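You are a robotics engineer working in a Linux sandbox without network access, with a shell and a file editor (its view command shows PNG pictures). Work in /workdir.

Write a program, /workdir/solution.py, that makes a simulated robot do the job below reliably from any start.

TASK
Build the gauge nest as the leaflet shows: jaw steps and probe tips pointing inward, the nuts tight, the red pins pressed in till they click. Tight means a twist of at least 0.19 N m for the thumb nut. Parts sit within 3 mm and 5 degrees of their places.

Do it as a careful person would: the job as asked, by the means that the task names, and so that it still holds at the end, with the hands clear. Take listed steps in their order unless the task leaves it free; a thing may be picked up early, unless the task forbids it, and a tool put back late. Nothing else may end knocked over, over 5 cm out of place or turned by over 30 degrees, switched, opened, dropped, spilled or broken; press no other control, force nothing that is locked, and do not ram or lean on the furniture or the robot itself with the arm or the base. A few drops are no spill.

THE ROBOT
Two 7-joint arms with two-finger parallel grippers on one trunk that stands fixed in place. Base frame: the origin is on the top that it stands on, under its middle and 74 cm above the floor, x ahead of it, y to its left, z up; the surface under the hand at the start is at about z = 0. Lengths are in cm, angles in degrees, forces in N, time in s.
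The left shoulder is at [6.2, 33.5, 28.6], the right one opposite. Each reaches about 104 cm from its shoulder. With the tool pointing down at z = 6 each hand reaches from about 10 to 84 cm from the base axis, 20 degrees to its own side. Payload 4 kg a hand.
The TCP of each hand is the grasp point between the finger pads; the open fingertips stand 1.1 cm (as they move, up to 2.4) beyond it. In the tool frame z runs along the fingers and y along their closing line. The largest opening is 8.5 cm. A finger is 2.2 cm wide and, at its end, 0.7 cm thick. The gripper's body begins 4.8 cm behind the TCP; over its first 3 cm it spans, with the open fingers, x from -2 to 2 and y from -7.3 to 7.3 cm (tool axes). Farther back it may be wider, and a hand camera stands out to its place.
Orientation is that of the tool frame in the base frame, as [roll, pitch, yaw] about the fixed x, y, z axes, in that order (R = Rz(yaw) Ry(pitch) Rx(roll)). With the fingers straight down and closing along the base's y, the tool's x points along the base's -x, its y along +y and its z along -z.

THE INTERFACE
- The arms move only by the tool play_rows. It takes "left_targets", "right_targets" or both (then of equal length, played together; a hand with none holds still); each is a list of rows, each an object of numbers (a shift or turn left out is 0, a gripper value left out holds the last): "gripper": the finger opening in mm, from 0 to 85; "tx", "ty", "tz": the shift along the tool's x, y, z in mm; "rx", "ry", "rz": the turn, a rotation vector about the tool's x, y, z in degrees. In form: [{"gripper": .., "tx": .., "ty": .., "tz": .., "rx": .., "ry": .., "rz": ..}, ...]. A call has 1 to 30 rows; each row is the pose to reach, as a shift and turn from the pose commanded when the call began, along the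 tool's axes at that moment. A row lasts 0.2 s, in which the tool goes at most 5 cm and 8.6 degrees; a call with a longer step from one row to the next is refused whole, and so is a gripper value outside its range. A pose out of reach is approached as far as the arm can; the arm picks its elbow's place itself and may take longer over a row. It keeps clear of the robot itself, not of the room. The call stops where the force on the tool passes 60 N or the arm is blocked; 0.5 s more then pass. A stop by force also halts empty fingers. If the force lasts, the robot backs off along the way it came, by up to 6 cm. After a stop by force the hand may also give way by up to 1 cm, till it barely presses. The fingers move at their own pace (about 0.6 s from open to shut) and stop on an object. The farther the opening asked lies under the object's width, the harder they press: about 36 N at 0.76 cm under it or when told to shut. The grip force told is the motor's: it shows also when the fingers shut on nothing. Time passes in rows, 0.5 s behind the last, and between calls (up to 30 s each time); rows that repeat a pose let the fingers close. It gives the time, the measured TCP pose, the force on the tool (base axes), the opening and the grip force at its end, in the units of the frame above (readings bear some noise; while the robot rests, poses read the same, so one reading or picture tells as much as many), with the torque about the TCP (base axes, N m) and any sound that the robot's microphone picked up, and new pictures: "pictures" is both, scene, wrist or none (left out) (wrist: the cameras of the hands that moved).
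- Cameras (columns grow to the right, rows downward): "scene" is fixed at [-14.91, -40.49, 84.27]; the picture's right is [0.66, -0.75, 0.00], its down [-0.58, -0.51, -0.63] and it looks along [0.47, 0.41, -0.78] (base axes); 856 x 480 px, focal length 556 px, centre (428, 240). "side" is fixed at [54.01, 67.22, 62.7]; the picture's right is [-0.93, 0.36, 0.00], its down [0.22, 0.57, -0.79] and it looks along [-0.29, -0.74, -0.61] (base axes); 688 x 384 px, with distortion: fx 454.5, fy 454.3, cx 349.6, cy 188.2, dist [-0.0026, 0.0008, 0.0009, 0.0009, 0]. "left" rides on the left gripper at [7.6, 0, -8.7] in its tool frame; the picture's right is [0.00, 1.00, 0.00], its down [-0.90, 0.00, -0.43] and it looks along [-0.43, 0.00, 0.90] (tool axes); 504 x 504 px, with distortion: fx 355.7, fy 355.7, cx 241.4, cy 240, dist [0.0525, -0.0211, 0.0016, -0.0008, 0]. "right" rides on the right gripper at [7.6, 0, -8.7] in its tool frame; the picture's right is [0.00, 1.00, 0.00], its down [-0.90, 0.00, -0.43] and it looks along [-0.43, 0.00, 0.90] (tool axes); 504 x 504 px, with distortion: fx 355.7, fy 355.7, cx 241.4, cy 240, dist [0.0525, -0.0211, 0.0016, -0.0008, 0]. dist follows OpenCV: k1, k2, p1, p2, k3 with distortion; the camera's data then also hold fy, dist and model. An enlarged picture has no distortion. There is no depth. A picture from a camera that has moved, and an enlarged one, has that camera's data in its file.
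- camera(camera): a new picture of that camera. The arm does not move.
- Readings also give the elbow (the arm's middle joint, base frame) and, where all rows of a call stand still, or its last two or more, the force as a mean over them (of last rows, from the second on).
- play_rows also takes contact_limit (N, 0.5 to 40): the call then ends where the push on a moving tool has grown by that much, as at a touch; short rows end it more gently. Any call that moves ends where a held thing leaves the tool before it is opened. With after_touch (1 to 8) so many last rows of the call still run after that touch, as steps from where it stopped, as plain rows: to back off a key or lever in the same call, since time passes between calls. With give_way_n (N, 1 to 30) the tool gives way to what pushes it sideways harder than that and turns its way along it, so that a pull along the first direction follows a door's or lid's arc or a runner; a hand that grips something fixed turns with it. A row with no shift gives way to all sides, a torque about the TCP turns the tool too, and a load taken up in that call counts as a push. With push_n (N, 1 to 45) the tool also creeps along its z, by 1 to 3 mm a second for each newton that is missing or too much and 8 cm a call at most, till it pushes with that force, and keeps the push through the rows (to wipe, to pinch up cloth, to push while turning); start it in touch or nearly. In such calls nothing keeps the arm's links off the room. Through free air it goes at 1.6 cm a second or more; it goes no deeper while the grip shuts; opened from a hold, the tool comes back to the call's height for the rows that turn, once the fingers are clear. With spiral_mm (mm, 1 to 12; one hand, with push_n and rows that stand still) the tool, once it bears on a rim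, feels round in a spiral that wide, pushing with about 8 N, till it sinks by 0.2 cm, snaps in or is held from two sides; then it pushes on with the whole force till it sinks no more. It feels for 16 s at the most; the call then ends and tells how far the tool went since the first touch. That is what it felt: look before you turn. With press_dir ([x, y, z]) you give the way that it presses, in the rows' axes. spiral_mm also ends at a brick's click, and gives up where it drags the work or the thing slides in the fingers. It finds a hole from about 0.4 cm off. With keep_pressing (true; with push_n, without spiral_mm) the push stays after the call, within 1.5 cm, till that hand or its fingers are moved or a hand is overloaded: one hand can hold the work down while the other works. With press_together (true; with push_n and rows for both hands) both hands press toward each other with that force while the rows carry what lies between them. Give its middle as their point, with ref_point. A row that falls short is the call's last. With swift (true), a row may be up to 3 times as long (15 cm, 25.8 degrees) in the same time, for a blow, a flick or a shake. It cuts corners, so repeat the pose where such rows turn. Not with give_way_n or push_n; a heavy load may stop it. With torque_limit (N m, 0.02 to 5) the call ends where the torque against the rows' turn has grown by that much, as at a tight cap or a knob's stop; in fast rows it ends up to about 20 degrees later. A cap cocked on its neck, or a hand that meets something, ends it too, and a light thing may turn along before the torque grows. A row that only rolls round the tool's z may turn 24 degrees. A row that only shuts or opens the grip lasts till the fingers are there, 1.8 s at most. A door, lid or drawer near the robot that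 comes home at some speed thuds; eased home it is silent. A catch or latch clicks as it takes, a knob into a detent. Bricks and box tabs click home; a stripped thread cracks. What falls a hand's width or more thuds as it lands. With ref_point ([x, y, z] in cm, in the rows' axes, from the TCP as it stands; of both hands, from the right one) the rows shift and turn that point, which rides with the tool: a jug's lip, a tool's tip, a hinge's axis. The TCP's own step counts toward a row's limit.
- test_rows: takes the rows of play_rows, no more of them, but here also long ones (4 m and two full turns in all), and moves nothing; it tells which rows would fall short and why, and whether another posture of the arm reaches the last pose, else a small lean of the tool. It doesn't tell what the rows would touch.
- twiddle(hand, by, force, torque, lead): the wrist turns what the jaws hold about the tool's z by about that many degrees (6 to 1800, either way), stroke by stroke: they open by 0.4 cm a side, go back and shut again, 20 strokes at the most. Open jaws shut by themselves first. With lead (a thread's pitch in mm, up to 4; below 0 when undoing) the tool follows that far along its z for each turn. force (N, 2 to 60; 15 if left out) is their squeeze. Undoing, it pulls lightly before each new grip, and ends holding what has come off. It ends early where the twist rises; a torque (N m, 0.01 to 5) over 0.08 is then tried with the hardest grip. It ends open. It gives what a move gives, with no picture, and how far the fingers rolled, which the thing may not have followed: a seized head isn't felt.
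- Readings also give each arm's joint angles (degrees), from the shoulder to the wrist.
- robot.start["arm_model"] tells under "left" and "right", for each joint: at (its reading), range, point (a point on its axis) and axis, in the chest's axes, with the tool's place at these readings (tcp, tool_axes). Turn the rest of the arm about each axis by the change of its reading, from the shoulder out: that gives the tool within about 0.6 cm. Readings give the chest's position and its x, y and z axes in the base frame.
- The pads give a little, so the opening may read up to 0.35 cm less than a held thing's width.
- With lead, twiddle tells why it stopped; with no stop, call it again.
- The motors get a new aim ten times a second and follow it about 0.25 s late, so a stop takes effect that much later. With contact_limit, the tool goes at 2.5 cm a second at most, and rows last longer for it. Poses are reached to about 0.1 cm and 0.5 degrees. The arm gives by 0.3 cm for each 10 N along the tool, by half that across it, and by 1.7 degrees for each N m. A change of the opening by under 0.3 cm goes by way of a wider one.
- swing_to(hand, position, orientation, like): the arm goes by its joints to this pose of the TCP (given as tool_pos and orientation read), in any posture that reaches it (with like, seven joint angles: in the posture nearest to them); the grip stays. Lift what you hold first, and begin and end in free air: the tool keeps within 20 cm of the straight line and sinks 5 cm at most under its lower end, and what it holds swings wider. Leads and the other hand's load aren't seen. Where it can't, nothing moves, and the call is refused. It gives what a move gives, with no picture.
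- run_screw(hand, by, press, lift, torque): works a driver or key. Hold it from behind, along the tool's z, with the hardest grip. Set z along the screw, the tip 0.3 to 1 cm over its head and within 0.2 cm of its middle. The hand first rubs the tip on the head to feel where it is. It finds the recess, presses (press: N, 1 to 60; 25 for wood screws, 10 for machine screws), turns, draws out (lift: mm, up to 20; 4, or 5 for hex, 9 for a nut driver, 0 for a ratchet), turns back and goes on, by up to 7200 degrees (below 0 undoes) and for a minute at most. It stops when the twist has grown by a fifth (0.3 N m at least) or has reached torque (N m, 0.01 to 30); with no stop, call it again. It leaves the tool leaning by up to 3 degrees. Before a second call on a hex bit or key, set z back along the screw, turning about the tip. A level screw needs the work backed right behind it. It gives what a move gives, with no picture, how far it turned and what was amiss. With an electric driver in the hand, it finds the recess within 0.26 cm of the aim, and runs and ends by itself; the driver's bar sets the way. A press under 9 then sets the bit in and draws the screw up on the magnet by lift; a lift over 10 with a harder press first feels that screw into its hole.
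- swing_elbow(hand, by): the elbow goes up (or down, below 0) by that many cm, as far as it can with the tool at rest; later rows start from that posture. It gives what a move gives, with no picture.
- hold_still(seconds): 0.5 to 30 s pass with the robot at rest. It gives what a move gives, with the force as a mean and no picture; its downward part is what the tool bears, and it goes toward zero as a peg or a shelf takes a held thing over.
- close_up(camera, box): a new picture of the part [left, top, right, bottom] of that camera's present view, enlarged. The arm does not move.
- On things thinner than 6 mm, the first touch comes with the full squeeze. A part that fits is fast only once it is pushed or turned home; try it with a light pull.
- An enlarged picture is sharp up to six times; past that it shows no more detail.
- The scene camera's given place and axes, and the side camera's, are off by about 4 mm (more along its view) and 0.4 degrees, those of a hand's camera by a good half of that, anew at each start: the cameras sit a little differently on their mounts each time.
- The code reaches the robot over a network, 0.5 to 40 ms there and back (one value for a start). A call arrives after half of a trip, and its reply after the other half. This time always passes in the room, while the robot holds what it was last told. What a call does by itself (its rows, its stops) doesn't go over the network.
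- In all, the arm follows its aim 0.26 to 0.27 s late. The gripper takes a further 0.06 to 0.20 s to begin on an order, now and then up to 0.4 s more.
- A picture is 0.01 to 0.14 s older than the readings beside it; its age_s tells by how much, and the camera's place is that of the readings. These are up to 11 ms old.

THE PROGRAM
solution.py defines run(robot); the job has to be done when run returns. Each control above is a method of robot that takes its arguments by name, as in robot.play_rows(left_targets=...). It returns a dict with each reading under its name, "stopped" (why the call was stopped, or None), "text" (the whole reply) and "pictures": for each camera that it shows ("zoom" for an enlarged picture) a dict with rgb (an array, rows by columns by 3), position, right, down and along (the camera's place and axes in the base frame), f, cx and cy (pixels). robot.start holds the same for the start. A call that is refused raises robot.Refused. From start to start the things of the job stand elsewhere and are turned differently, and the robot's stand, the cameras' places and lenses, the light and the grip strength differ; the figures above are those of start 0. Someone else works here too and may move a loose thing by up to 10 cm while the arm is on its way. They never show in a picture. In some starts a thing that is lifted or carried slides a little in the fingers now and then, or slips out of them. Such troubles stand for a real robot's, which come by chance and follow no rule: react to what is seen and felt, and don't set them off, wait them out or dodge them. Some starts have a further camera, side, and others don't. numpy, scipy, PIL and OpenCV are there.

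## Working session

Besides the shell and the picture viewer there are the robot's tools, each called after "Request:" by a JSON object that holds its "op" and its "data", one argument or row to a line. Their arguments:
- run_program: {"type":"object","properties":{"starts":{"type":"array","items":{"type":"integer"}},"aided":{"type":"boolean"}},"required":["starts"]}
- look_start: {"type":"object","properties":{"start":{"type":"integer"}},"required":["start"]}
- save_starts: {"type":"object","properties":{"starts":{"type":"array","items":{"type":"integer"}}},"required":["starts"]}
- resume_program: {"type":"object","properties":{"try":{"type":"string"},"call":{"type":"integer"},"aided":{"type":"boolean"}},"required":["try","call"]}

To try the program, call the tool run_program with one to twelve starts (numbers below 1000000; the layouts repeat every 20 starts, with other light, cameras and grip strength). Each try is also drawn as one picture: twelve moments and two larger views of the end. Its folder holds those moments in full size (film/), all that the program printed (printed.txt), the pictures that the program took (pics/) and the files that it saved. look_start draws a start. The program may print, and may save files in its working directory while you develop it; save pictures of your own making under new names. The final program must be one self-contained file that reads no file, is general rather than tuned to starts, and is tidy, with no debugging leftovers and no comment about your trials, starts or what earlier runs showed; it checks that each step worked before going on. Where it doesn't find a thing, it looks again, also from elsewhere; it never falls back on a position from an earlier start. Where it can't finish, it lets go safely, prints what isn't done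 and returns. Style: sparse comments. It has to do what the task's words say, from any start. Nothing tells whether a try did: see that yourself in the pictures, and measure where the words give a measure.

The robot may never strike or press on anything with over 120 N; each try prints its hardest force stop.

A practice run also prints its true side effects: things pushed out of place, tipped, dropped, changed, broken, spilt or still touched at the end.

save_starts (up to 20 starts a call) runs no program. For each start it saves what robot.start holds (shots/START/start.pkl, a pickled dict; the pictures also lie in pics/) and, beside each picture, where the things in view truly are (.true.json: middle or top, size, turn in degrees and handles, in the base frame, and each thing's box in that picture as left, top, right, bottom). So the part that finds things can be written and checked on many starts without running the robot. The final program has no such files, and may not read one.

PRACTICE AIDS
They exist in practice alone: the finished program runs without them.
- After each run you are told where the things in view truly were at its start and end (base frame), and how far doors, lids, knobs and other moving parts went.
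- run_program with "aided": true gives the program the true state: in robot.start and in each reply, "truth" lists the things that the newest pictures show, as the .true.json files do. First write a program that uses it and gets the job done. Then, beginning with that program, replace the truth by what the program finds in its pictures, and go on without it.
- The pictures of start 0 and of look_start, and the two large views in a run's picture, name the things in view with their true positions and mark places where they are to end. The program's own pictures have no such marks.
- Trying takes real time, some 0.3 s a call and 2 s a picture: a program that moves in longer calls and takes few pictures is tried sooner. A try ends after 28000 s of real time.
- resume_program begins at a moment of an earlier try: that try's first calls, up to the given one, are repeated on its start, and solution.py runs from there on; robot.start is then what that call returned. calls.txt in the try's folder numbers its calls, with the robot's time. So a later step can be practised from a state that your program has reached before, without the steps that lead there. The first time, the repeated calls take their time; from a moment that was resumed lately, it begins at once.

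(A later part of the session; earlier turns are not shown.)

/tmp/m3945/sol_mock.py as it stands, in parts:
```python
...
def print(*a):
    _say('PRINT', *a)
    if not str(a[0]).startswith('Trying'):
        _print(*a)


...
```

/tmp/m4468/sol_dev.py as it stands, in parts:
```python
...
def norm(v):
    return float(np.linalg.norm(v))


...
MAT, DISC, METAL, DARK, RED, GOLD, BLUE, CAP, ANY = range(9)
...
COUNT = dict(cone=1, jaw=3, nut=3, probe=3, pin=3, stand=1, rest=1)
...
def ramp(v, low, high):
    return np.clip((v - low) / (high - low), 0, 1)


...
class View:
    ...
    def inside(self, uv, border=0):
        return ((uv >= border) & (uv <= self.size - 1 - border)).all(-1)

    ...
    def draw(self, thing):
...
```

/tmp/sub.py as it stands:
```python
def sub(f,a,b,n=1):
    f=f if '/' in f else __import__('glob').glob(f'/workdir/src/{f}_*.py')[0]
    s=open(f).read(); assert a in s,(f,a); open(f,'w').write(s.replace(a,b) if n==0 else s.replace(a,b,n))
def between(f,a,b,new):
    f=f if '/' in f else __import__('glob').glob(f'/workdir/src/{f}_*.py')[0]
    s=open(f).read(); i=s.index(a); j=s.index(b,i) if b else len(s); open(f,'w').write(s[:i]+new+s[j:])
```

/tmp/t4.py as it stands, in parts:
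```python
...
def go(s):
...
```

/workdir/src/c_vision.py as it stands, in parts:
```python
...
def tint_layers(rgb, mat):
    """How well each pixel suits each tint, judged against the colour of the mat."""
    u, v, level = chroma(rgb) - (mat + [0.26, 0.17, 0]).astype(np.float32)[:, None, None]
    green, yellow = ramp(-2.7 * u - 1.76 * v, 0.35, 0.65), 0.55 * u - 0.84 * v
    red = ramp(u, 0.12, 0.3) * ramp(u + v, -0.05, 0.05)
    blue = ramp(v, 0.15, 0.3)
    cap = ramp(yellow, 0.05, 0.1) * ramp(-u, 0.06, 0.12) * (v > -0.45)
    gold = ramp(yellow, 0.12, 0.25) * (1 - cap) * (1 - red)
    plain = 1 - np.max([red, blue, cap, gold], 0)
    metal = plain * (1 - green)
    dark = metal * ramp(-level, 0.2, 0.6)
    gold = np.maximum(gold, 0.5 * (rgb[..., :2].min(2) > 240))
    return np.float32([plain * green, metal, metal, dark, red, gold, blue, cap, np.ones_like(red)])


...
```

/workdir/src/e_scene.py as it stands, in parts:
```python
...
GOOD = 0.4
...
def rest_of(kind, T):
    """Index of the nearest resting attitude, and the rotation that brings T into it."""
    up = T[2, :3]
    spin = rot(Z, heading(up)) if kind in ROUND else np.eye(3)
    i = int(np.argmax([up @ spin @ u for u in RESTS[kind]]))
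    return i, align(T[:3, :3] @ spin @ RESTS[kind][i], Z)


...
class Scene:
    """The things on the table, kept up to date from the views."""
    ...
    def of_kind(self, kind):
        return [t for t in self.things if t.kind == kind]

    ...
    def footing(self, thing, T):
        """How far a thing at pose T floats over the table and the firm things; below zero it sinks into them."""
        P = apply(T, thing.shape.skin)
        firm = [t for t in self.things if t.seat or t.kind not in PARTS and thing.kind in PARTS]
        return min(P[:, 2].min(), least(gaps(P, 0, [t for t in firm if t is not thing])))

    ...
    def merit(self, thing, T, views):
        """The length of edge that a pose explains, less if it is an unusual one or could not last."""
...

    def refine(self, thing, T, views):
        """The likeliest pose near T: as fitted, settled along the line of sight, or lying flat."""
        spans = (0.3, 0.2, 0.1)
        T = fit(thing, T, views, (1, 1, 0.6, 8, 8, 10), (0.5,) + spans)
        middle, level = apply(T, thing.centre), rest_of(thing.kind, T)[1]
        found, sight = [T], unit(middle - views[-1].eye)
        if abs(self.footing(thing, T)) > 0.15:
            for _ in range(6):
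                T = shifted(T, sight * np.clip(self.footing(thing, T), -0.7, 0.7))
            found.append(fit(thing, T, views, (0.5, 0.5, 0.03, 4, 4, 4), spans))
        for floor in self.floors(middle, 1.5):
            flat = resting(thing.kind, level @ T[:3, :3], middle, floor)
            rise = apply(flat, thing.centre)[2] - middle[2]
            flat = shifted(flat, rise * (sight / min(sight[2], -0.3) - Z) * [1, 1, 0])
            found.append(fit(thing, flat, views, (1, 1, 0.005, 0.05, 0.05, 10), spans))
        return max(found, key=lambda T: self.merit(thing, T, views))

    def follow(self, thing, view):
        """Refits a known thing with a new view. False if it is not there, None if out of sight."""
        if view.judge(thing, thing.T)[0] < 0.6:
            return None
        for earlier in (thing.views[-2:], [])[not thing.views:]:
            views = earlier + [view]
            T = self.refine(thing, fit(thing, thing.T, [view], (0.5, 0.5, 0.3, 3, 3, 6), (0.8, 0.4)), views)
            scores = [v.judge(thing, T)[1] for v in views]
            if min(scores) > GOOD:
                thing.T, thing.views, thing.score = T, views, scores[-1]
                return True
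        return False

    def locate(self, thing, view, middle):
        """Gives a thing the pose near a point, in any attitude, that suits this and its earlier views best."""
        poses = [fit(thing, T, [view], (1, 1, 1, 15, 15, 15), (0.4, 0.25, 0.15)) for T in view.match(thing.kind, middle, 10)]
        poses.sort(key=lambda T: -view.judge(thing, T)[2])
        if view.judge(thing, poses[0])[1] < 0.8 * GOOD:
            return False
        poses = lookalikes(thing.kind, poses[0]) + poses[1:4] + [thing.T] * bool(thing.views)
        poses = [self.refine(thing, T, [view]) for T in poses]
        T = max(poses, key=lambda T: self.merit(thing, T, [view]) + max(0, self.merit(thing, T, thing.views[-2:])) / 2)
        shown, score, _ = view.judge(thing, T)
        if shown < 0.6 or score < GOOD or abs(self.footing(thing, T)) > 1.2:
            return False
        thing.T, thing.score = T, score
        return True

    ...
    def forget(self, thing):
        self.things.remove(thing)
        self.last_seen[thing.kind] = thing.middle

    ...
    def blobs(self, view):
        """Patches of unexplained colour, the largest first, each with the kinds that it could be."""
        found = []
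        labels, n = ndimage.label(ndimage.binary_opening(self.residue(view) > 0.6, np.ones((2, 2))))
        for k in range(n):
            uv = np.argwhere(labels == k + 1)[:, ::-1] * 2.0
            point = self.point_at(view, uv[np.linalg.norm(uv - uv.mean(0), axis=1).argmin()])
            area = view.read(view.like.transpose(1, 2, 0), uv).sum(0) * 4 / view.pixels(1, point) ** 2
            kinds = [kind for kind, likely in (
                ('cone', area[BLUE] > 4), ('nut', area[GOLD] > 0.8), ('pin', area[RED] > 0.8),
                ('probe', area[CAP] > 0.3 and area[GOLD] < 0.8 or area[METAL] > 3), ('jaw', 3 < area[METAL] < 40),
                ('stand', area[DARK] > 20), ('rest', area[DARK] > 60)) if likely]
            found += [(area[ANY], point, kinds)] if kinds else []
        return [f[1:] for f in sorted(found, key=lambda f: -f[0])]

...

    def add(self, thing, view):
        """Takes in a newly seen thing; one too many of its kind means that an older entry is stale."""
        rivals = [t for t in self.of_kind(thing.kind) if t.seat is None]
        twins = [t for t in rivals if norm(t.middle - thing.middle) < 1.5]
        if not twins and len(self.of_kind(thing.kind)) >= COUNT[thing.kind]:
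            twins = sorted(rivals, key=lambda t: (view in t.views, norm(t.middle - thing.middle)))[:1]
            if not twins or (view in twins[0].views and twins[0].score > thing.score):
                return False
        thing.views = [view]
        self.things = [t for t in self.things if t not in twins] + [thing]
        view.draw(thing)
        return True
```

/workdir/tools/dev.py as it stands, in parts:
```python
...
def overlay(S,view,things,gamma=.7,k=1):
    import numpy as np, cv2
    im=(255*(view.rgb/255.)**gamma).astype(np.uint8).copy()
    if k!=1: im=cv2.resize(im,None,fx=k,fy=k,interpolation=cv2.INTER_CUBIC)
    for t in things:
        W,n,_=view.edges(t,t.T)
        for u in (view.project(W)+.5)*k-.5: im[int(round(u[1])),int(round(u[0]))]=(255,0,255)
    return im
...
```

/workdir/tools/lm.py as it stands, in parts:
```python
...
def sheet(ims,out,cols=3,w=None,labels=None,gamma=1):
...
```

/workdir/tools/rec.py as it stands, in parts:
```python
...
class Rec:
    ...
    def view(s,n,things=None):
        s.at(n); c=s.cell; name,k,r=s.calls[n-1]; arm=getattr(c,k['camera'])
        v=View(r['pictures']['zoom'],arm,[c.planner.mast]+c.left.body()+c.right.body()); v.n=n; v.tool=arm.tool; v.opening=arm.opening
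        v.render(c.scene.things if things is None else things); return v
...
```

```bash
cd /workdir && cat src/x_dev.py tools/mk.py tools/sub.py tools/dev.py tools/ctx.py tools/rec.py tools/t4.py tools/t5.py
```

```text
# ================================================================ development only
import pickle, time, traceback
DEV = dict(skip_tighten=False, stop_after=None, overlay=True)
_log, _calls, _views = [], [], []
_state = dict(t=0.0, depth=0, cpu=time.process_time())


def _r(v, n=2):
    return str((np.round(np.asarray(v, float), n) + 0.0).tolist()).replace(' ', '')


def _say(*a):
    line = '%6.1f #%d ' % (_state['t'], len(_calls)) + '  ' * _state['depth'] + ' '.join(str(x) for x in a)
    _log.append(line)
    if _state.get('echo'):
        _print(line)


_print = print


def print(*a):
    _say('PRINT', *a)
    if not str(a[0]).startswith('Trying'):
        _print(*a)


def _desc(x):
    if isinstance(x, Thing):
        att = rest_of(x.kind, x.T)[0] if x.kind in RESTS else 0
        d = x.T[:3, 2 if x.kind in ROUND else 0]
        return f'{x.kind}{_r(x.middle)}' + (f'a{att}' if att else '') + (f'h{heading(d):.0f}e{90 - angle_between(d, Z):.0f}' if d[2] < .999 else '') + f's{x.score:.2f}'
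    if isinstance(x, Arm):
        return x.name
    if isinstance(x, Grasp):
        return f'G({x.arm.name} {_desc(x.tool)} w{x.width} o{x.opening:.1f})'
    if isinstance(x, Seat):
        return f'{x.kind}{x.index}'
    if isinstance(x, np.ndarray) and x.shape == (4, 4):
        return f'P{_r(x[:3, 3])}y{heading(x[:3, 1]):.0f}t{angle_between(x[:3, 2], -Z):.0f}'
    if isinstance(x, np.ndarray):
        return str(_r(x))
    if isinstance(x, (list, tuple)):
        return '[' + ' '.join(_desc(y) for y in x[:6]) + ']'
    if isinstance(x, View):
        return f'V{getattr(x, "n", "?")}'
    if isinstance(x, (float, np.floating)):
        return '%.2f' % x
    return str(x)


def _trace(cls, name, after=None, enter=True):
    if not hasattr(cls, name):
        return
    f = getattr(cls, name)

    def g(self, *a, **k):
        c = time.process_time()
        if enter:
            _say(name, *[_desc(x) for x in a])
        _state['depth'] += 1
        try:
            out = f(self, *a, **k)
        except Trouble as e:
            if not getattr(e, 'told', 0):
                e.told = 1
                _say('!! TROUBLE', e)
            raise
        finally:
            _state['depth'] -= 1
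        extra = after(self, out, *a) if after else ''
        if out is not None or extra or not enter:
            _say('<-', name, *([] if enter else [_desc(x) for x in a[:1]]), _desc(out), extra, 'cpu%.1f' % (time.process_time() - c))
        return out
    setattr(cls, name, g)


class _Spy:
    def __init__(self, robot):
        self.robot, self.start, self.Refused = robot, robot.start, robot.Refused
        self.first = {k: v for k, v in robot.start.items() if k != 'pictures'}

    def __getattr__(self, name):
        def call(**k):
            try:
                r = getattr(self.robot, name)(**k)
            except self.Refused as e:
                _calls.append((name, k, str(e)))
                _say('REFUSED', name, e)
                raise
            _calls.append((name, k, r))
            _state['t'] = r.get('t', _state['t'])
            if name != 'close_up':
                h = k.get('hand') or ('left' if 'left_targets' in k else 'right')
                opts = {a: b for a, b in k.items() if a in ('contact_limit', 'push_n', 'spiral_mm', 'by', 'torque')}
                rows = k.get(h + '_targets')
                notes = [l for l in r['text'].split('\n') if not l.startswith(('t:', 'left_', 'right_', 'chest', 'picture', 'left joints', 'right joints'))]
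                _say('.', name, h, len(rows) if rows else '', opts or '', _r(r[h + '_tool_pos']), 'F', _r(r[h + '_wrist_force'], 1),
                     'w', r[h + '_gripper_width'], ' | '.join(notes)[:400])
            return r
        return call


_look = Cell.look


def _look2(self, arm, *a, **k):
    v = _look(self, arm, *a, **k)
    v.n = len(_calls)
    _say('look', arm.name, 'V%d' % v.n, 'f%.0f' % v.f)
    return v


Cell.look = _look2
_things = lambda sc: '; '.join(_desc(t) for t in sc.things if t.seat is None)
for _n in ('go', 'visit', 'search', 'move', 'pick', 'deliver', 'set_down', 'insert', 'release', 'tighten', 'confirm',
           'withdraw', 'press', 'free', 'verify'):
    _trace(Cell, _n)
_trace(Cell, 'survey', lambda c, o: _things(c.scene))
_trace(Cell, 'calibrate', lambda c, o, arm, *a: f'mount {_r(arm.mount[:3, 3])} {_r(rotvec(arm.mount[:3, :3]))} nest {_desc(arm.nest)} {heading(arm.nest[:3, 0]):.2f}')
_trace(Cell, 'measure_hold', lambda c, o, arm: f'hold {_r(arm.hold[:3, 3], 3)} z{_r(arm.hold[:3, 2], 3)} x{_r(arm.hold[:3, 0], 3)} s{arm.held.score:.2f}', False)
_trace(Planner, 'grasp', None, False)
_trace(Scene, 'examine', None, False)
_trace(Planner, 'shove', None, False)
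_trace(Scene, 'height_in_seat', None, False)
_trace(Scene, 'add', None, False)
_trace(Scene, 'forget', None, False)
if DEV['skip_tighten']:
    Cell.tighten = lambda self, arm, nut: arm
_run = run


def run(robot):
    spy = _Spy(robot)
    try:
        _run(spy)
    except Exception:
        if not _state.get('offline'):
            print(traceback.format_exc()[-1500:])
            _say(traceback.format_exc())
        else:
            raise
    finally:
        if not _state.get('offline'):
            _print('troubles:', dict(collections.Counter(l.split('TROUBLE ')[1][:40] for l in _log if 'TROUBLE' in l)))
            _say('cpu total %.0f' % (time.process_time() - _state['cpu']))
            open('log.txt', 'w').write('\n'.join(_log) + '\n')
            pickle.dump((spy.first, _calls), open('calls.pkl', 'wb'))
import sys,re; sys.path[:0]=['/workdir/tools']
from dev import build
src=build()
if 'final' not in sys.argv:
    dev=open('/workdir/src/x_dev.py').read()
    if 'skip' in sys.argv: dev=dev.replace('skip_tighten=False','skip_tighten=True')
    src+=dev
open('/workdir/solution.py','w').write(src); compile(src,'s','exec'); print(len(src.split('\n')),'lines')
def sub(f,a,b,n=1):
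    f=f if '/' in f else __import__('glob').glob(f'/workdir/src/{f}_*.py')[0]
    s=open(f).read(); assert a in s,(f,a); open(f,'w').write(s.replace(a,b) if n==0 else s.replace(a,b,n))
def between(f,a,b,new):
    f=f if '/' in f else __import__('glob').glob(f'/workdir/src/{f}_*.py')[0]
    s=open(f).read(); i=s.index(a); j=s.index(b,i) if b else len(s); open(f,'w').write(s[:i]+new+s[j:])
import sys,glob,pickle,time,types
sys.path[:0]=['/workdir/tools']
from lm import sheet,load
from truth import truth
def build(upto='z'):
    return ''.join(open(f).read() for f in sorted(glob.glob('/workdir/src/[a-w]_*.py')) if f.split('/')[-1][0]<=upto)
def module(upto='z'):
    import os; d=f'/tmp/m{os.getpid()}'; os.makedirs(d,exist_ok=True); open(d+'/sol_dev.py','w').write(build(upto))
    sys.path.insert(0,d); import sol_dev; return sol_dev
def overlay(S,view,things,gamma=.7,k=1):
    import numpy as np, cv2
    im=(255*(view.rgb/255.)**gamma).astype(np.uint8).copy()
    if k!=1: im=cv2.resize(im,None,fx=k,fy=k,interpolation=cv2.INTER_CUBIC)
    for t in things:
        W,n,_=view.edges(t,t.T)
        for u in (view.project(W)+.5)*k-.5: im[int(round(u[1])),int(round(u[0]))]=(255,0,255)
    return im
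def compare(S,things,s):
    import numpy as np
    out=[];left=[t for t in things if t.kind not in('plate',)]
    for t in truth(s):
        k=t['name'].split()[-1]; c=np.array(t['centre'])
        mid=lambda o:(S.apply(o.T,[0,9.65,13.3]) if k=='leaflet' else S.apply(o.T,S.apply(S.inv(o.T),o.middle)))
        m=sorted([o for o in left if o.kind==k],key=lambda o:S.norm(mid(o)-c))
        if not m or S.norm(mid(m[0])-c)>2.5: out.append(f'MISS {k}{c.tolist()}'); continue
        o=m[0]; left.remove(o); e=mid(o)-c; note=''
        if k=='jaw' and (abs(S.wrap(S.heading(o.T[:3,0])-t['yaw']-180))>4 or o.T[2,2]<.99): note=f' yaw{S.wrap(S.heading(o.T[:3,0])-t["yaw"]-180):.0f} up{o.T[2,2]:.2f}'
        if k=='probe' and abs(S.wrap(S.heading(o.T[:3,2])-t['yaw']-180))>5: note=f' yaw{S.wrap(S.heading(o.T[:3,2])-t["yaw"]-180):.0f}'
        if k in('pin','nut','cone') and abs(S.angle_between(o.T[:3,2],S.Z)-t['tilt'])>5: note=f' tilt{S.angle_between(o.T[:3,2],S.Z):.0f}/{t["tilt"]}'
        if S.norm(e)>(1.5 if k=='leaflet' else .45) or note: out.append(f'{k}{c.tolist()} e{np.round(e,1).tolist()}{note} s{o.score:.2f} n{len(o.views)}')
    out+=[f'EXTRA {o.kind}{np.round(o.middle,1).tolist()} s{o.score:.2f}' for o in left]
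    return out
import sys,re
run,pat=sys.argv[1:3]; b,a,n=[int(x) for x in (sys.argv[3:6]+['3','3','1'][len(sys.argv)-3:])]
skip=int(sys.argv[6]) if len(sys.argv)>6 else 0
L=open(f'/workdir/runs/{run}/log.txt').read().split('\n')
def short(l):
    l=re.sub(r' +',' ',l).replace('play_rows','pr').replace("'contact_limit'",'cl').replace('the force on the tool changed by as much as was asked','touch').replace("; the commanded pose now lies on the row's line, as far along as the tool got",'')
    return re.sub(r' cpu\d\.\d','',l)[:210]
hits=[i for i,l in enumerate(L) if re.search(pat,l)][skip:skip+n]
for i in hits:
    for l in L[max(0,i-b):i+a+1]: print(short(l))
    if a+b: print('--')
"""Views and states of a recorded run."""
import sys,re,ast; sys.path[:0]=['/workdir/tools']
from dev import *
import numpy as np, cv2
S=module(); globals().update({k:v for k,v in vars(S).items() if not k.startswith('__')})
class Rec:
    def __init__(s,run):
        s.run=run; s.first,s.calls=pickle.load(open(f'/workdir/runs/{run}/calls.pkl','rb')); s.log=open(f'/workdir/runs/{run}/log.txt').read().split('\n')
        s.cell=c=Cell(types.SimpleNamespace(start=s.first))
        for l in s.log:
            m=re.search(r'calibrate.*mount (\S+) (\S+) nest P(\[.*?\])\S* (\S+)',l)
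            if m:
                arm=c.right if c.right.nest is None else c.left
                arm.mount=nudge(np.r_[eval(m[1]),np.radians(eval(m[2]))]); arm.nest=pose(eval(m[3]),rot(Z,float(m[4])))
        c.scene.plate=Thing('plate',c.left.nest); c.scene.things=[c.scene.plate]
        c.scene.table=np.array([[-38,-64],[38,-64],[38,64],[-38,64]],float)+c.left.nest[:2,3]
        for i,(n,k,r) in enumerate(s.calls):
            if n=='close_up' and getattr(c,k['camera']).mat is None: s.view(i+1)
    def at(s,n):
        s.cell.link.reply=next((r for _,_,r in s.calls[:n][::-1] if isinstance(r,dict) and 'left_tool_pos' in r),s.first)
        for a in s.cell.arms: a.aim=a.tool
    def view(s,n,things=None):
        s.at(n); c=s.cell; name,k,r=s.calls[n-1]; arm=getattr(c,k['camera'])
        v=View(r['pictures']['zoom'],arm,[c.planner.mast]+c.left.body()+c.right.body()); v.n=n; v.tool=arm.tool; v.opening=arm.opening
        v.render(c.scene.things if things is None else things); return v
    def holds(s):
        out=[];kind=None
        for l in s.log:
            m=re.search(r' pick (\w+)\[',l)
            if m: kind=m[1]
            m=re.search(r'#(\d+) .*measure_hold \w+ \w+ hold (\S+) z(\S+) x(\S+) s(\S+)',l)
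            if m:
                z=unit(eval(m[3])); x=unit(eval(m[4])); x=unit(x-z*(x@z)); out.append((int(m[1]),kind,pose(eval(m[2]),np.c_[x,np.cross(z,x),z]),float(m[5])))
        return out
def label(im,t):
    im=im.copy(); cv2.putText(im,t,(4,16),0,.55,(255,255,0),1,cv2.LINE_AA); return im
def show(ims,cols=4,size=400,out='/workdir/v/a.png'):
    from PIL import Image
    ims=[cv2.resize(i,(size,size),interpolation=cv2.INTER_AREA) for i in ims]; ims+=[ims[0]*0]*(-len(ims)%cols)
    Image.fromarray(np.vstack([np.hstack(ims[i:i+cols]) for i in range(0,len(ims),cols)])).save(out)
import sys; sys.path[:0]=['/workdir/tools']
from dev import *
S=module('e'); globals().update({k:v for k,v in vars(S).items() if not k.startswith('__')})
def go(s):
    L=pickle.load(open(f'/workdir/runs/009_start{s}/log.pkl','rb'))
    link=types.SimpleNamespace(reply=L[0]['state']); arms={h:Arm(link,h) for h in('left','right')}; V=[]
    t0=time.time()
    for p in L:
        link.reply=p['state']; V.append(View(p,arms[p['cam']],[Thing('robot',np.eye(4),mast_shape())]+[x for a in arms.values() for x in a.body()]))
    sc=Scene(); ok=sc.lay_out(V); t1=time.time()
    for h in('left','right'):
        T=fit(sc.plate,sc.plate.T,[v for v in V if v.arm is arms[h]],(1,1,.005,.01,.01,3) if h=='left' else [.005]*6,(.6,.4,.25,.15,.1),arm=arms[h]); sc.plate.T=T
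    for v in V: sc.update(v)
    print(s,ok,np.r_[sc.table.min(0),sc.table.max(0)],np.round(sc.plate.T[:2,3],2),round(heading(sc.plate.T[:3,0]),1),'t %.1f %.1f'%(t1-t0,time.time()-t1),'min %.2f'%min(t.score for t in sc.things if t.kind in COUNT),compare(S,sc.things,s),flush=True)
    return sc,V
if __name__=='__main__':
  for s in sys.argv[1:]: sc,V=go(int(s))
  sheet([overlay(S,v,[t for t in sc.things if v in t.views or t.kind not in COUNT]) for v in V],'/workdir/v/a.png',4)
import sys; sys.path[:0]=['/workdir/tools']
from drops import *
ims=[]
for run in [r for r in RUNS if r[9:] in sys.argv[1:]] or RUNS:
    r=Rec(run); sc=r.cell.scene; K=known(r); sc.plate=K[0]; sc.leaflet=K[1]; sc.things=K
    for t in K:
        if t.kind in('cone','jaw') and norm(t.middle-K[0].middle)<7: t.seat=Seat(t.kind,0)
    for c in cases(r):
        t=c['true']; res=[]; t0=time.time()
        if t:
            loose=sc.loose(c['kind']); far=[o for o in loose if norm(o.middle-K[0].middle)>14]
            if len(sc.of_kind(c['kind']))>=COUNT[c['kind']] and far: sc.things.remove(min(far,key=lambda o:o.score))
        def report(n):
            m=min(sc.loose(c['kind']),key=lambda o:norm(o.middle-t['centre']),default=None)
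            if m is None or norm(m.middle-t['centre'])>3: res.append(f'V{n} MISS'); return None
            tilt=angle_between(m.T[:3,2],Z); e=norm(m.middle-t['centre'])
            bad=e>.3 or (c['kind']!='probe' and abs(tilt-t['tilt'])>6)
            res.append(f"V{n} s{m.score:.2f}"+(f" e{(m.middle-t['centre']).round(1).tolist()} tilt{tilt:.0f} BAD" if bad else '')); return m
        for n in c['wide']:
            sc.update(r.view(n),c['kind'])
            if t: m=report(n)
        for n in c['close'][:1]:
            if m: sc.examine(m,r.view(n)); report(n)
        if t: print(run[9:],c['kind'],t['tilt'],' | '.join(res),'t%.0f'%(time.time()-t0),flush=True)
```

```bash
cd /workdir && export OMP_NUM_THREADS=1 OPENBLAS_NUM_THREADS=1 && cat tools/mock.py tools/drops.py tools/truth.py | head -150; (python tools/t4.py 6 7 11 > /tmp/t4a.txt 2>&1 &) ; python tools/t4.py 3 0 2 2>&1 | cut -c1-500; sleep 15; cut -c1-500 /tmp/t4a.txt
```

```text
"""Kinematic dry run of the planner with true places."""
import sys; sys.path[:0]=['/workdir/tools']
from dev import *
import numpy as np, json
src=build()+open('/workdir/src/x_dev.py').read()
import os; os.makedirs(f'/tmp/m{os.getpid()}',exist_ok=True); open(f'/tmp/m{os.getpid()}/sol_mock.py','w').write(src); sys.path.insert(0,f'/tmp/m{os.getpid()}'); import sol_mock as S
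from sol_mock import *
PL={}
def plate_of(s):
    return json.load(open('/workdir/tools/plates.json'))[str(s%20)]
def things_of(s):
    out=[]
    for t in truth(s):
        k=t['name'].split()[-1]; c=np.array(t['centre'],float); R=rot(Z,t['yaw'])
        if k=='leaflet': T=pose(c,R)@pose([0,-9.65,-13.3])
        elif k=='probe': R=rot(Z,t['yaw']+180)@rot(Y,90); T=pose(c,R)
        elif k=='jaw': T=resting(k,rot(Z,t['yaw']+180),c,0)
        elif k=='pin' and t['tilt']>5: T=resting(k,R@align(RESTS['pin'][1 if t['tilt']<115 else 2],Z),c,0)
        else: T=resting(k,R,c,0)
        out.append(Thing(k,T))
    return out
class Fake:
    class Refused(Exception): pass
    def __init__(s,n): s.want=0; s.start=pickle.load(open(f'/workdir/shots/{n}/start.pkl','rb')); s.r=dict(s.start); s.r['text']=''; s.r.pop('pictures')
    def put(s,h,T,q=None):
        a=s.cell.left if h=='left' else s.cell.right
        if q is None: q=a.solve(T)
        s.r=dict(s.r); s.r[h+'_tool_pos']=T[:3,3].tolist(); s.r[h+'_orientation']=Rotation.from_matrix(T[:3,:3]).as_euler('xyz',True).tolist()
        if q is not None: s.r['t']+=.8+abs(np.array(s.r[h+'_joint angles'])-q).max()/25; s.r[h+'_joint angles']=list(q)
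        return s.r
    def swing_to(s,hand,position,orientation,like): return s.put(hand,pose(position,Rotation.from_euler('xyz',orientation,True).as_matrix()),np.array(like))
    def twiddle(s,**k): return dict(s.r,text='rose to the torque')
    def play_rows(s,**k):
        h='left' if 'left_targets' in k else 'right'; a=s.cell.left if h=='left' else s.cell.right; r=k[h+'_targets'][-1]
        if 'gripper' in r: s.r=dict(s.r); s.r[h+'_gripper_width']=max(r['gripper']/10,s.want if r['gripper']==0 else 0)
        if 'push_n' in k: return dict(s.r,text='snap')
        v=np.array([r.get(n,0) for n in('tx','ty','tz','rx','ry','rz')],float)
        if k.get('contact_limit')==6 and a.held and k[h+'_targets'][0].get('tz',0)<2: v[:3]*=1-2.5/max(norm(v[:3]),2.5)
        return s.put(h,a.aim@nudge(np.r_[v[:3]/10,np.radians(v[3:])]))
def dry(n,echo=False,edit=None):
    f=Fake(n); S._log.clear(); S._state['echo']=echo; c=Cell(S._Spy(f)); f.cell=c
    p=plate_of(n); sc=c.scene
    def lay(views):
        sc.plate=Thing('plate',pose([p[0],p[1],0],rot(Z,p[2]))); sc.things=[sc.plate]+things_of(n); sc.leaflet=sc.of_kind('leaflet')[0]; edit and edit(sc); sc.table=np.array([[-38,-64],[38,-64],[38,64],[-38,64]],float)+p[:2]; return True
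    class V:
        def __init__(s,arm): s.arm=arm
        def render(s,t): pass
        def judge(s,*a): return 1,1,1
    sc.lay_out=lay; sc.update=lambda v,*a:None; sc.examine=lambda *a:True; sc.follow=lambda *a:True
    c.look=lambda arm,*a,**k:V(arm); S.fit=lambda thing,T,*a,**k:T
    sc.place_leaflet=lambda v:None; sc.height_in_seat=lambda *a:0.
    pk=c.pick
    def pick(part,g): f.want=g.width; return pk(part,g)
    c.pick=pick
    t=time.process_time()
    try: c.build(); c.withdraw()
    except (Trouble,Defeat) as e: S._print('FATAL',e)
    L=S._log
    S._print(n,'open',len(c.undone()),'free',sum(' free ' in l and 'TROU' not in l for l in L),'picks',sum(' pick ' in l and '<-' not in l for l in L),'troubles',sum('TROUBLE' in l for l in L),'sim %.0f cpu %.0f'%(f.r['t'],time.process_time()-t),flush=True)
    open(f'/tmp/mock{n}.txt','w').write('\n'.join(L))
if __name__=='__main__':
    for n in sys.argv[1:]: dry(int(n))
"""Recorded drop cases: (run, kind, truth, wide views, close views)."""
import sys; sys.path[:0]=['/workdir/tools']
from rec import *
RUNS=['014_start%d'%n for n in (101,103,12,15,16,18,19)]
def cases(r):
    out=[];cur=None
    for l in r.log:
        if ' DROP ' in l: cur=dict(kind=l.split()[-1],wide=[],close=[],true=None); out.append(cur)
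        elif ' TRUE ' in l: cur['true']=eval(l.split('TRUE ')[1])
        elif cur and re.search(r'look \w+ V',l):
            n=int(re.search(r'V(\d+)',l)[1])
            if len(cur['wide'])<2: cur['wide'].append(n)
            elif cur['true'] and len(cur['close'])<2: cur['close'].append(n)
    return out
def known(r):
    return [Thing(k,np.array(T)) for k,T in eval(next(l for l in r.log if 'KNOWN' in l).split('KNOWN ')[1])]
if __name__=='__main__':
    ims=[]
    for run in RUNS:
        r=Rec(run)
        for c in cases(r):
            if c['close']: n=c['close'][0]; ims.append(label(cv2.resize(r.calls[n-1][2]['pictures']['zoom']['rgb'],(250,250),interpolation=cv2.INTER_AREA),f"{run[9:]} V{n}"))
    show(ims,7,250)
import json,glob
def truth(s):
    out=[]
    for f in sorted(glob.glob(f'/workdir/shots/{s%20}/pics/*.true.json')):
        for t in json.load(open(f))['things']:
            if not any(o['name']==t['name'] and o['centre']==t['centre'] for o in out): out.append(t)
    return out
3 True [ -5.5 -55.5  71.   69. ] [33.03  8.  ] 0.0 t 2.1 25.9 min 0.41 ['jaw[46.2, -27.8, 0.9] e[0.7, -0.8, 0.2] yaw179 up0.12 s0.71 n2', 'MISS jaw[46.9, -13.6, 0.9]', 'MISS nut[21.2, -4.3, 0.9]', 'EXTRA jaw[21.8, -4.4, 2.2] s0.41']
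0 True [-11.  -51.5  68.   68.5] [27.98 13.  ] 0.1 t 1.8 25.6 min 0.45 ['jaw[10.9, 6.7, 0.9] e[0.5, 0.1, 1.3] yaw-163 up0.49 s0.67 n2', 'EXTRA rest[33.0, 36.5, 1.2] s0.78']
2 True [ -5.5 -61.   71.   66.5] [32.97  3.02] -0.1 t 2.0 14.1 min 0.40 ['jaw[9.9, -25.4, 0.9] e[-0.7, -0.1, 0.1] yaw-4 up-0.00 s0.40 n1', 'EXTRA rest[37.1, 31.4, 1.2] s0.87']
6 True [ -5.5 -56.   71.5  69. ] [33.03  8.09] -0.0 t 2.0 29.0 min 0.60 ['MISS jaw[49.3, -18.7, 0.9]', 'MISS nut[20.2, -6.7, 0.9]']
7 True [ -5.  -46.   71.   68.5] [32.91 17.99] -0.0 t 1.7 24.4 min 0.42 ['MISS jaw[19.9, 1.3, 0.9]', 'EXTRA jaw[36.3, 37.5, 1.9] s0.50']
11 True [ -5.5 -56.5  71.   68.5] [32.98  8.01] -0.0 t 1.9 20.1 min 0.51 ['MISS jaw[9.3, 2.5, 0.9]', 'EXTRA jaw[6.2, -0.7, 2.7] s0.51']
```

```bash
cd /workdir && export OMP_NUM_THREADS=1 OPENBLAS_NUM_THREADS=1 && cat > /tmp/d6.py <<'E'
import sys; sys.path[:0]=['/workdir/tools']
import t4
from t4 import *
s=int(sys.argv[1])
ident=Scene.identify; add=Scene.add; forget=Scene.forget; upd=Scene.update
def d(t): return f'{t.kind}{np.round(t.middle,1).tolist()} a{rest_of(t.kind,t.T)[0]} s{t.score:.2f}' if t else None
def i2(self,view,kinds,m):
    t=ident(self,view,kinds,m); print('  id',kinds,np.round(m,1),d(t), t and 'merit %.1f'%self.merit(t,t.T,[view])); return t
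def a2(self,t,v):
    b=list(self.things); o=add(self,t,v); g=[d(x) for x in b if x not in self.things]
    if g or not o: print('    add',o,'evicts',g)
    return o
def f2(self,t): print('  forget',d(t)); forget(self,t)
n=[0]
def u2(self,v,*a): print('view',n[0]); n[0]+=1; upd(self,v,*a)
Scene.identify=i2; Scene.add=a2; Scene.forget=f2; Scene.update=u2
sc,V=go(s)
sheet([overlay(S,v,[t for t in sc.things if v in t.views or t.kind not in COUNT]) for v in V],'/workdir/v/a%d.png'%s,4)
E
(python /tmp/d6.py 3 > /tmp/o3.txt 2>&1 &); python /tmp/d6.py 6 2>&1 | cut -c1-200; sleep 3; cut -c1-200 /tmp/o3.txt
```

```text
view 0
  id ['cone'] [ 34.5 -40.5   1.1] cone[34.6, -40.4, 2.6] a0 s0.73 merit 18.0
  id ['probe', 'jaw', 'stand'] [ 40.5 -19.6   1.1] jaw[41.2, -22.0, 2.3] a4 s0.67 merit 3.6
  id ['probe', 'jaw'] [ 39.9 -18.8   1.1] jaw[39.9, -21.8, 2.6] a0 s0.70 merit 4.2
    add True evicts ['jaw[41.2, -22.0, 2.3] a4 s0.67']
  id ['probe', 'jaw'] [ 33.7 -14.1   1.1] None None
  id ['probe', 'jaw'] [ 40.2 -17.6   1.1] None None
  id ['pin'] [ 32.8 -17.4   1.1] pin[32.4, -17.4, 1.1] a1 s0.66 merit 5.2
  id ['pin'] [ 36.1 -22.5   1.1] pin[36.1, -22.7, 1.5] a0 s0.74 merit 8.0
view 1
  id ['probe', 'stand', 'rest'] [38.  30.9  1.1] rest[38.0, 31.7, 1.2] a0 s0.82 merit 33.6
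  id ['probe', 'jaw'] [47.7 27.9  1.1] probe[47.8, 28.4, 0.8] a0 s0.47 merit 7.0
  id ['nut'] [40.8 -3.7  1.1] nut[40.7, -3.8, 0.9] a0 s0.69 merit 7.1
  id ['pin'] [23.4  0.9  2.3] pin[23.3, 1.0, 1.5] a0 s0.76 merit 6.4
  id ['probe', 'jaw'] [45.7 14.2  1.1] probe[43.8, 13.4, 1.9] a0 s0.64 merit 10.4
  id ['nut'] [20.4 -5.8  1.1] None None
  id ['probe'] [40.3 -2.5  1.1] probe[40.3, 1.2, 2.0] a0 s0.61 merit 8.9
view 2
  id ['probe', 'jaw'] [ 32.9 -13.7   1.1] jaw[33.0, -13.7, 0.9] a0 s0.68 merit 9.2
  id ['probe', 'jaw'] [ 12.6 -21.6   1.1] jaw[12.6, -21.5, 0.9] a0 s0.51 merit 7.2
  id ['nut', 'probe', 'jaw'] [10.5 -7.6  1.1] jaw[11.2, -7.5, 2.6] a0 s0.66 merit 1.7
    add True evicts ['jaw[39.9, -21.8, 2.6] a0 s0.70']
  id ['nut', 'probe', 'jaw'] [20.1 -6.7  1.1] jaw[20.8, -6.5, 2.4] a4 s0.44 merit 2.5
    add False evicts []
  id ['probe', 'jaw'] [ 40.  -11.1   1.1] None None
  id ['nut'] [11.6 -7.4  1.1] None None
  id ['probe'] [ 8.8 -7.4  1.1] None None
view 3
view 4
  id ['probe', 'stand'] [ 40.7 -16.5   1.1] stand[40.4, -16.5, 1.3] a0 s0.64 merit 22.4
  id ['probe', 'jaw'] [ 49.3 -18.7   1.1] jaw[49.3, -18.7, 0.9] a0 s0.93 merit 16.6
    add True evicts ['jaw[11.2, -7.5, 2.6] a0 s0.66']
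view 5
  id ['nut', 'probe', 'jaw'] [10.6 -7.5  1.1] jaw[11.2, -7.6, 2.6] a0 s0.62 merit 1.6
    add True evicts ['jaw[49.3, -18.7, 0.9] a0 s0.93']
  id ['nut', 'probe', 'jaw'] [20.3 -6.6  1.1] None None
  id ['nut'] [11.7 -7.5  1.1] None None
view 6
  forget jaw[11.2, -7.6, 2.6] a0 s0.62
  id ['nut'] [10.6 -7.3  1.1] nut[10.5, -7.3, 0.9] a0 s0.87 merit 11.4
  id ['nut'] [19.9 -7.5  1.1] None None
6 True [ -5.5 -56.   71.5  69. ] [33.03  8.09] -0.0 t 2.0 25.2 min 0.60 ['MISS jaw[49.3, -18.7, 0.9]', 'MISS nut[20.2, -6.7, 0.9]']
view 0
  id ['cone'] [ 25.6 -39.2   1.1] cone[25.8, -39.1, 2.6] a0 s0.75 merit 22.5
  id ['probe', 'jaw', 'stand'] [ 40.4 -19.8   1.1] jaw[39.8, -19.0, 1.2] a0 s0.63 merit 3.5
  id ['probe', 'jaw'] [ 46.4 -27.8   1.1] jaw[47.1, -28.7, 1.0] a1 s0.49 merit 5.1
  id ['probe', 'jaw'] [ 41.2 -20.9   1.1] jaw[40.3, -22.3, 2.6] a0 s0.71 merit 5.0
  id ['nut'] [ 13.5 -31.    1.1] nut[13.7, -31.0, 0.9] a0 s0.82 merit 9.4
  id ['probe', 'jaw'] [ 41.7 -19.3   1.1] jaw[41.9, -21.8, 2.4] a1 s0.67 merit 2.3
    add False evicts []
view 1
  id ['probe', 'stand', 'rest'] [38.9 33.1  1.1] rest[38.7, 33.5, 1.3] a0 s0.78 merit 32.4
  id ['probe', 'jaw'] [44.4 -1.7  1.1] probe[44.6, -1.8, 1.3] a0 s0.71 merit 13.2
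  id ['probe', 'jaw'] [29.  36.5  1.1] probe[28.9, 37.2, 0.8] a0 s0.48 merit 7.3
  id ['probe', 'jaw'] [44.6 39.   1.1] probe[45.0, 37.9, 2.1] a0 s0.56 merit 8.0
  id ['nut', 'probe', 'jaw'] [21.3 -4.3  1.1] nut[21.1, -4.3, 0.9] a0 s0.52 merit 6.2
  id ['pin'] [16.8  0.9  1.1] pin[17.0, 0.9, 1.5] a0 s0.67 merit 7.4
  id ['pin'] [19.6  5.4  1.1] pin[19.7, 5.5, 1.5] a0 s0.68 merit 6.5
  id ['pin'] [26.8 12.7  2.3] pin[26.8, 12.6, 2.7] a0 s0.78 merit 8.3
view 2
  id ['probe', 'jaw'] [ 22.8 -19.9   1.1] jaw[22.9, -19.7, 0.9] a0 s0.64 merit 14.3
    add True evicts ['jaw[39.8, -19.0, 1.2] a0 s0.63']
  id ['probe', 'jaw'] [ 40.1 -11.5   1.1] jaw[41.1, -11.3, 0.9] a0 s0.50 merit 4.4
    add True evicts ['jaw[40.3, -22.3, 2.6] a0 s0.71']
  id ['nut'] [ 14.6 -14.5   1.1] nut[14.7, -14.4, 0.9] a0 s0.82 merit 10.1
view 3
view 4
  forget jaw[41.1, -11.3, 0.9] a0 s0.50
  id ['probe', 'stand'] [ 40.6 -16.5   1.1] stand[40.5, -16.6, 1.3] a0 s0.56 merit 18.1
  id ['probe', 'jaw'] [ 47.  -13.5   1.1] jaw[46.9, -13.6, 0.9] a0 s0.80 merit 14.7
view 5
  forget nut[21.2, -4.4, 0.9] a0 s0.45
  id ['nut', 'probe', 'jaw'] [21.3 -4.4  1.1] jaw[21.8, -4.4, 2.2] a3 s0.41 merit 1.1
    add True evicts ['jaw[46.9, -13.6, 0.9] a0 s0.80']
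  id ['nut'] [22.5 -4.6  1.1] None None
view 6
3 True [ -5.5 -55.5  71.   69. ] [33.03  8.  ] 0.0 t 1.8 22.3 min 0.41 ['jaw[46.2, -27.8, 0.9] e[0.7, -0.8, 0.2] yaw179 up0.12 s0.71 n2', 'MISS jaw[46.9, -13.6, 0.9]', 'MISS nut[21.2, -4.3, 0.9]', 'EX
```

```bash
cd /workdir && python -c "
from PIL import Image
im=Image.open('v/a6.png'); print(im.size)"; cat tools/lm.py | head -30
```

```text
(2016, 1008)
import pickle,sys,re
import numpy as np, cv2
from PIL import Image
def load(run):
    import glob
    d=glob.glob(f'/workdir/runs/{int(run):03d}_*')[0]
    return pickle.load(open(d+'/log.pkl','rb'))
def sheet(ims,out,cols=3,w=None,labels=None,gamma=1):
    ims=[np.array(i) for i in ims]
    if w: ims=[cv2.resize(i,(w,int(i.shape[0]*w/i.shape[1])),interpolation=cv2.INTER_AREA) for i in ims]
    if gamma!=1: ims=[(255*(i/255.)**gamma).astype(np.uint8) for i in ims]
    W=max(i.shape[1] for i in ims);H=max(i.shape[0] for i in ims)
    rows=(len(ims)+cols-1)//cols
    M=np.zeros((H*rows,W*cols,3),np.uint8)
    for k,i in enumerate(ims):
        i=np.ascontiguousarray(i)
        if labels: cv2.putText(i,str(labels[k]),(3,14),0,0.5,(255,255,0),1)
        M[(k//cols)*H:(k//cols)*H+i.shape[0],(k%cols)*W:(k%cols)*W+i.shape[1]]=i
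    Image.fromarray(M).save(out)
if __name__=='__main__':
    L=load(sys.argv[1]); pat=sys.argv[2]
    cols=int(sys.argv[3]) if len(sys.argv)>3 else 3
    w=int(sys.argv[4]) if len(sys.argv)>4 else 0
    g=float(sys.argv[5]) if len(sys.argv)>5 else 1
    S=[(i,p) for i,p in enumerate(L) if re.search(pat,f"#{i}# "+p['tag'])]
    sheet([p['rgb'] for i,p in S],'/workdir/v/a.png',cols,w or None,[f"{i} {p['tag']}" for i,p in S],g)
    print(len(S))
```

View /workdir/v/a6.png

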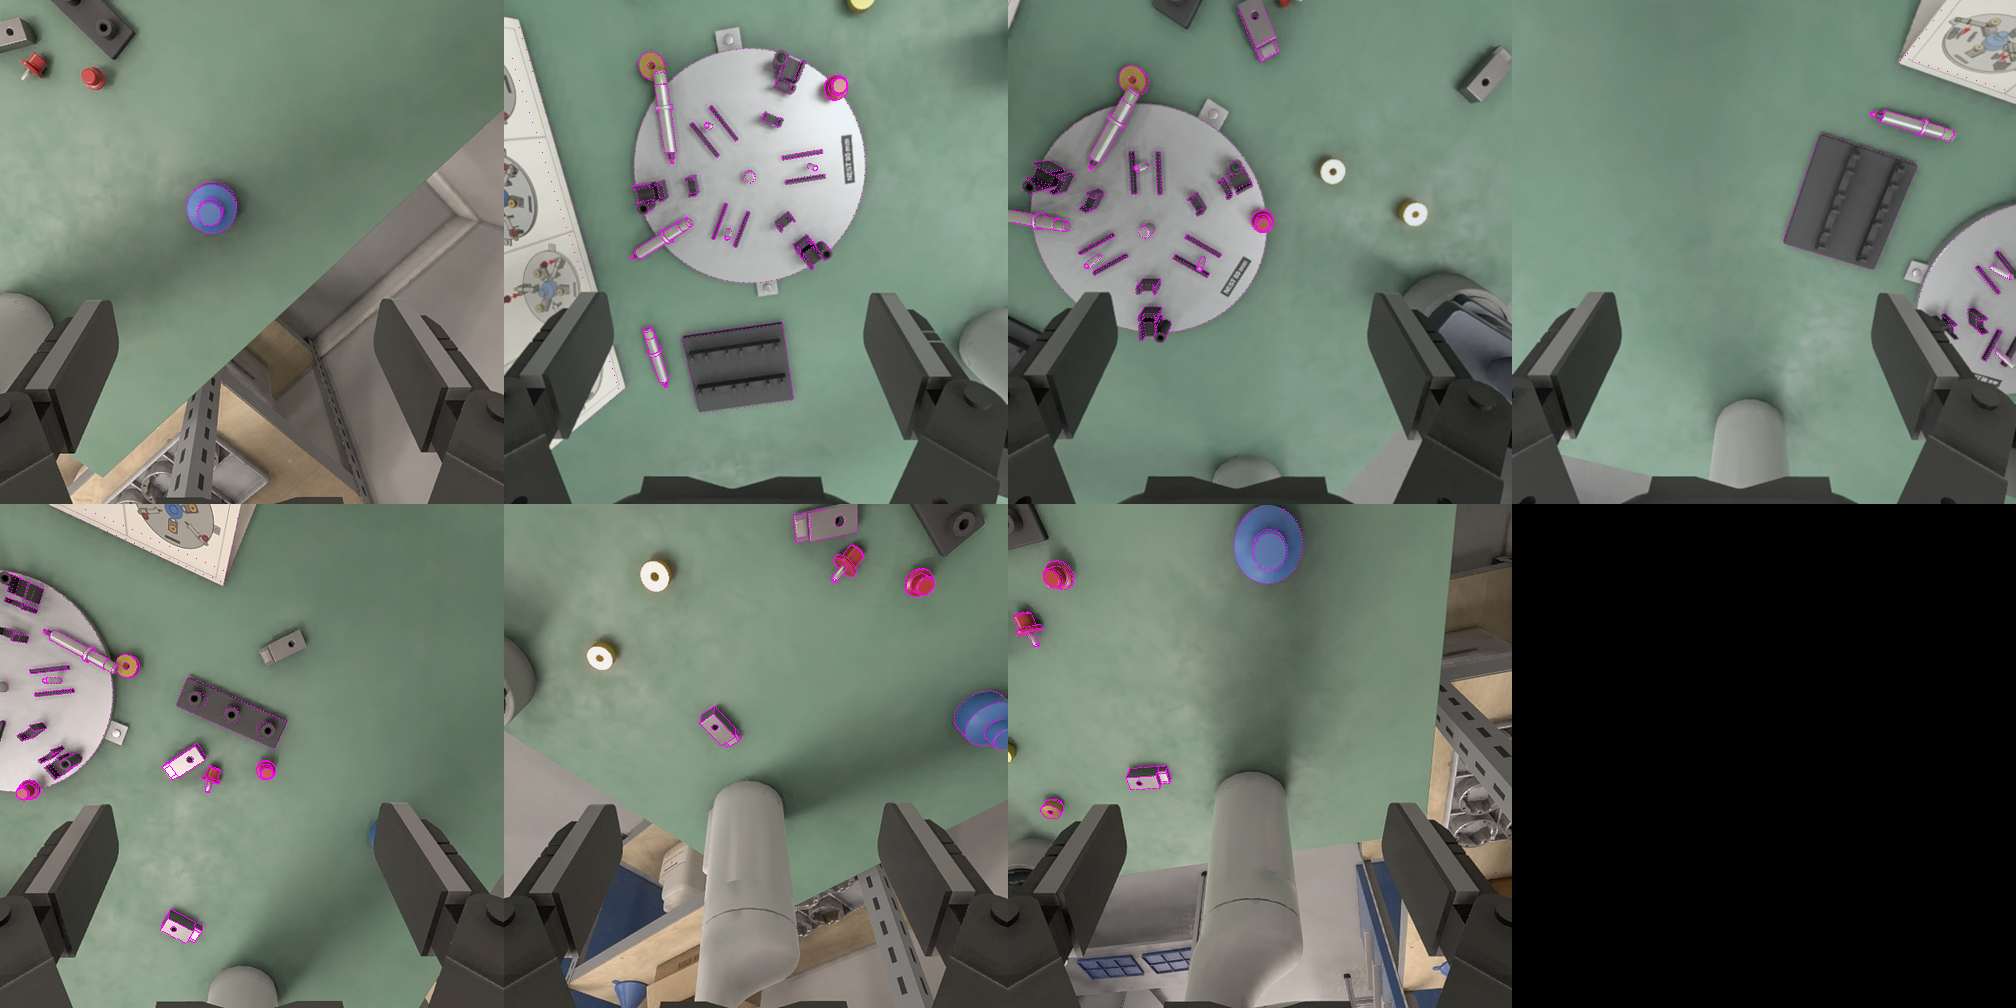

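```bash
cd /workdir && export OMP_NUM_THREADS=1 OPENBLAS_NUM_THREADS=1 && cat > /tmp/e.py <<'E'
import sys; sys.path[:0]=['/workdir/tools']
from sub import *
sub('c',"gold = np.maximum(gold, 0.5 * (rgb[..., :2].min(2) > 240))","gold = np.maximum(gold, 0.8 * ramp(rgb[..., :2].min(2), 215, 240))")
sub('e',"""        if shown < 0.6 or score < GOOD or abs(self.footing(thing, T)) > 1.2:
            return False
""","""        if shown < 0.6 or score < GOOD or not self.credible(thing, T, view):
            return False
""")
sub('e',"""            if min(scores) > GOOD:
""","""            if min(scores) > GOOD and any(self.credible(thing, T, v) for v in views):
""")
sub('e',"""    def refine(self, thing, T, views):""","""    def credible(self, thing, T, view):
        return abs(self.footing(thing, T)) < 1.2 and self.merit(thing, T, [view]) > 3 + 0.6 * thing.size

    def refine(self, thing, T, views):""")
between('e',"    def add(self, thing, view):",None,'''    def add(self, thing, view):
        """Takes in a newly seen thing, in place of any older entry for it."""
        twins = [t for t in self.of_kind(thing.kind) if norm(t.middle - thing.middle) < max(1.5, 0.4 * thing.size)]
        if any(t.seat or view in t.views and t.score > thing.score for t in twins):
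            return False
        thing.views = [view]
        self.things = [t for t in self.things if t not in twins] + [thing]
        view.draw(thing)
        return True
''')
sub('e',"""            kinds = [kind for kind, likely in (
                ('cone', area[BLUE] > 4), ('nut', area[GOLD] > 0.8), ('pin', area[RED] > 0.8),
                ('probe', area[CAP] > 0.3 and area[GOLD] < 0.8 or area[METAL] > 3), ('jaw', 3 < area[METAL] < 40),
""","""            whole = view.inside(uv, 3).all()
            kinds = [kind for kind, likely in (
                ('cone', area[BLUE] > 4), ('nut', area[GOLD] > 0.8), ('pin', area[RED] > 0.8),
                ('probe', area[CAP] > 0.3 and area[GOLD] < 0.8 or area[METAL] > 3), ('jaw', whole and 3 < area[METAL] < 40),
""")
E
python /tmp/e.py; (python tools/t4.py 6 7 11 1 4 5 > /tmp/t4a.txt 2>&1 &) ; python tools/t4.py 3 0 2 8 9 10 2>&1 | cut -c1-500; sleep 15; cut -c1-500 /tmp/t4a.txt
```

```text
3 True [ -5.5 -55.5  71.   69. ] [33.03  8.  ] 0.0 t 1.9 18.4 min 0.51 ['jaw[46.2, -27.8, 0.9] e[-0.1, -0.1, 0.5] yaw-0 up0.98 s0.85 n1']
0 True [-11.  -51.5  68.   68.5] [27.98 13.  ] 0.1 t 1.3 18.0 min 0.45 ['EXTRA rest[33.0, 36.5, 1.2] s0.78']
2 True [ -5.5 -61.   71.   66.5] [32.97  3.02] -0.1 t 1.4 14.3 min 0.60 ['EXTRA rest[37.1, 31.4, 1.2] s0.87']
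8 True [ -5.  -55.5  71.   68.5] [33.05  8.02] -0.1 t 1.4 18.5 min 0.47 []
9 True [ -5.5 -65.5  71.   62. ] [32.98 -1.99] 0.1 t 1.4 20.5 min 0.42 ['MISS probe[27.4, 24.0, 0.8]', 'MISS leaflet[60.3, -5.2, 13.3]', 'EXTRA leaflet[60.9, -9.3, 13.3] s0.00']
10 True [ -5.5 -60.5  71.   67. ] [33.02  2.96] -0.0 t 1.7 19.0 min 0.51 ['EXTRA jaw[53.5, -7.7, 3.0] s0.51']
6 True [ -5.5 -56.   71.5  69. ] [33.03  8.09] -0.0 t 1.9 23.5 min 0.50 []
7 True [ -5.  -46.   71.   68.5] [32.91 17.99] -0.0 t 1.8 20.0 min 0.40 ['MISS probe[18.2, 17.9, 1.2]', 'EXTRA stand[37.9, 37.8, 1.3] s0.40', 'EXTRA jaw[20.7, 17.2, 2.2] s0.44']
11 True [ -5.5 -56.5  71.   68.5] [32.98  8.01] -0.0 t 1.9 16.2 min 0.53 []
1 True [ -5.  -56.   71.   68.5] [33.02  7.99] -0.0 t 1.5 16.8 min 0.47 []
4 True [ -5.5 -46.   71.   68.5] [33.   18.01] -0.0 t 1.9 17.6 min 0.41 ['EXTRA stand[38.0, 37.8, 1.3] s0.41']
5 True [ -5.5 -46.   71.   68.5] [32.96 18.06] 0.0 t 1.9 19.6 min 0.42 ['EXTRA stand[38.0, 38.0, 1.3] s0.42']
```

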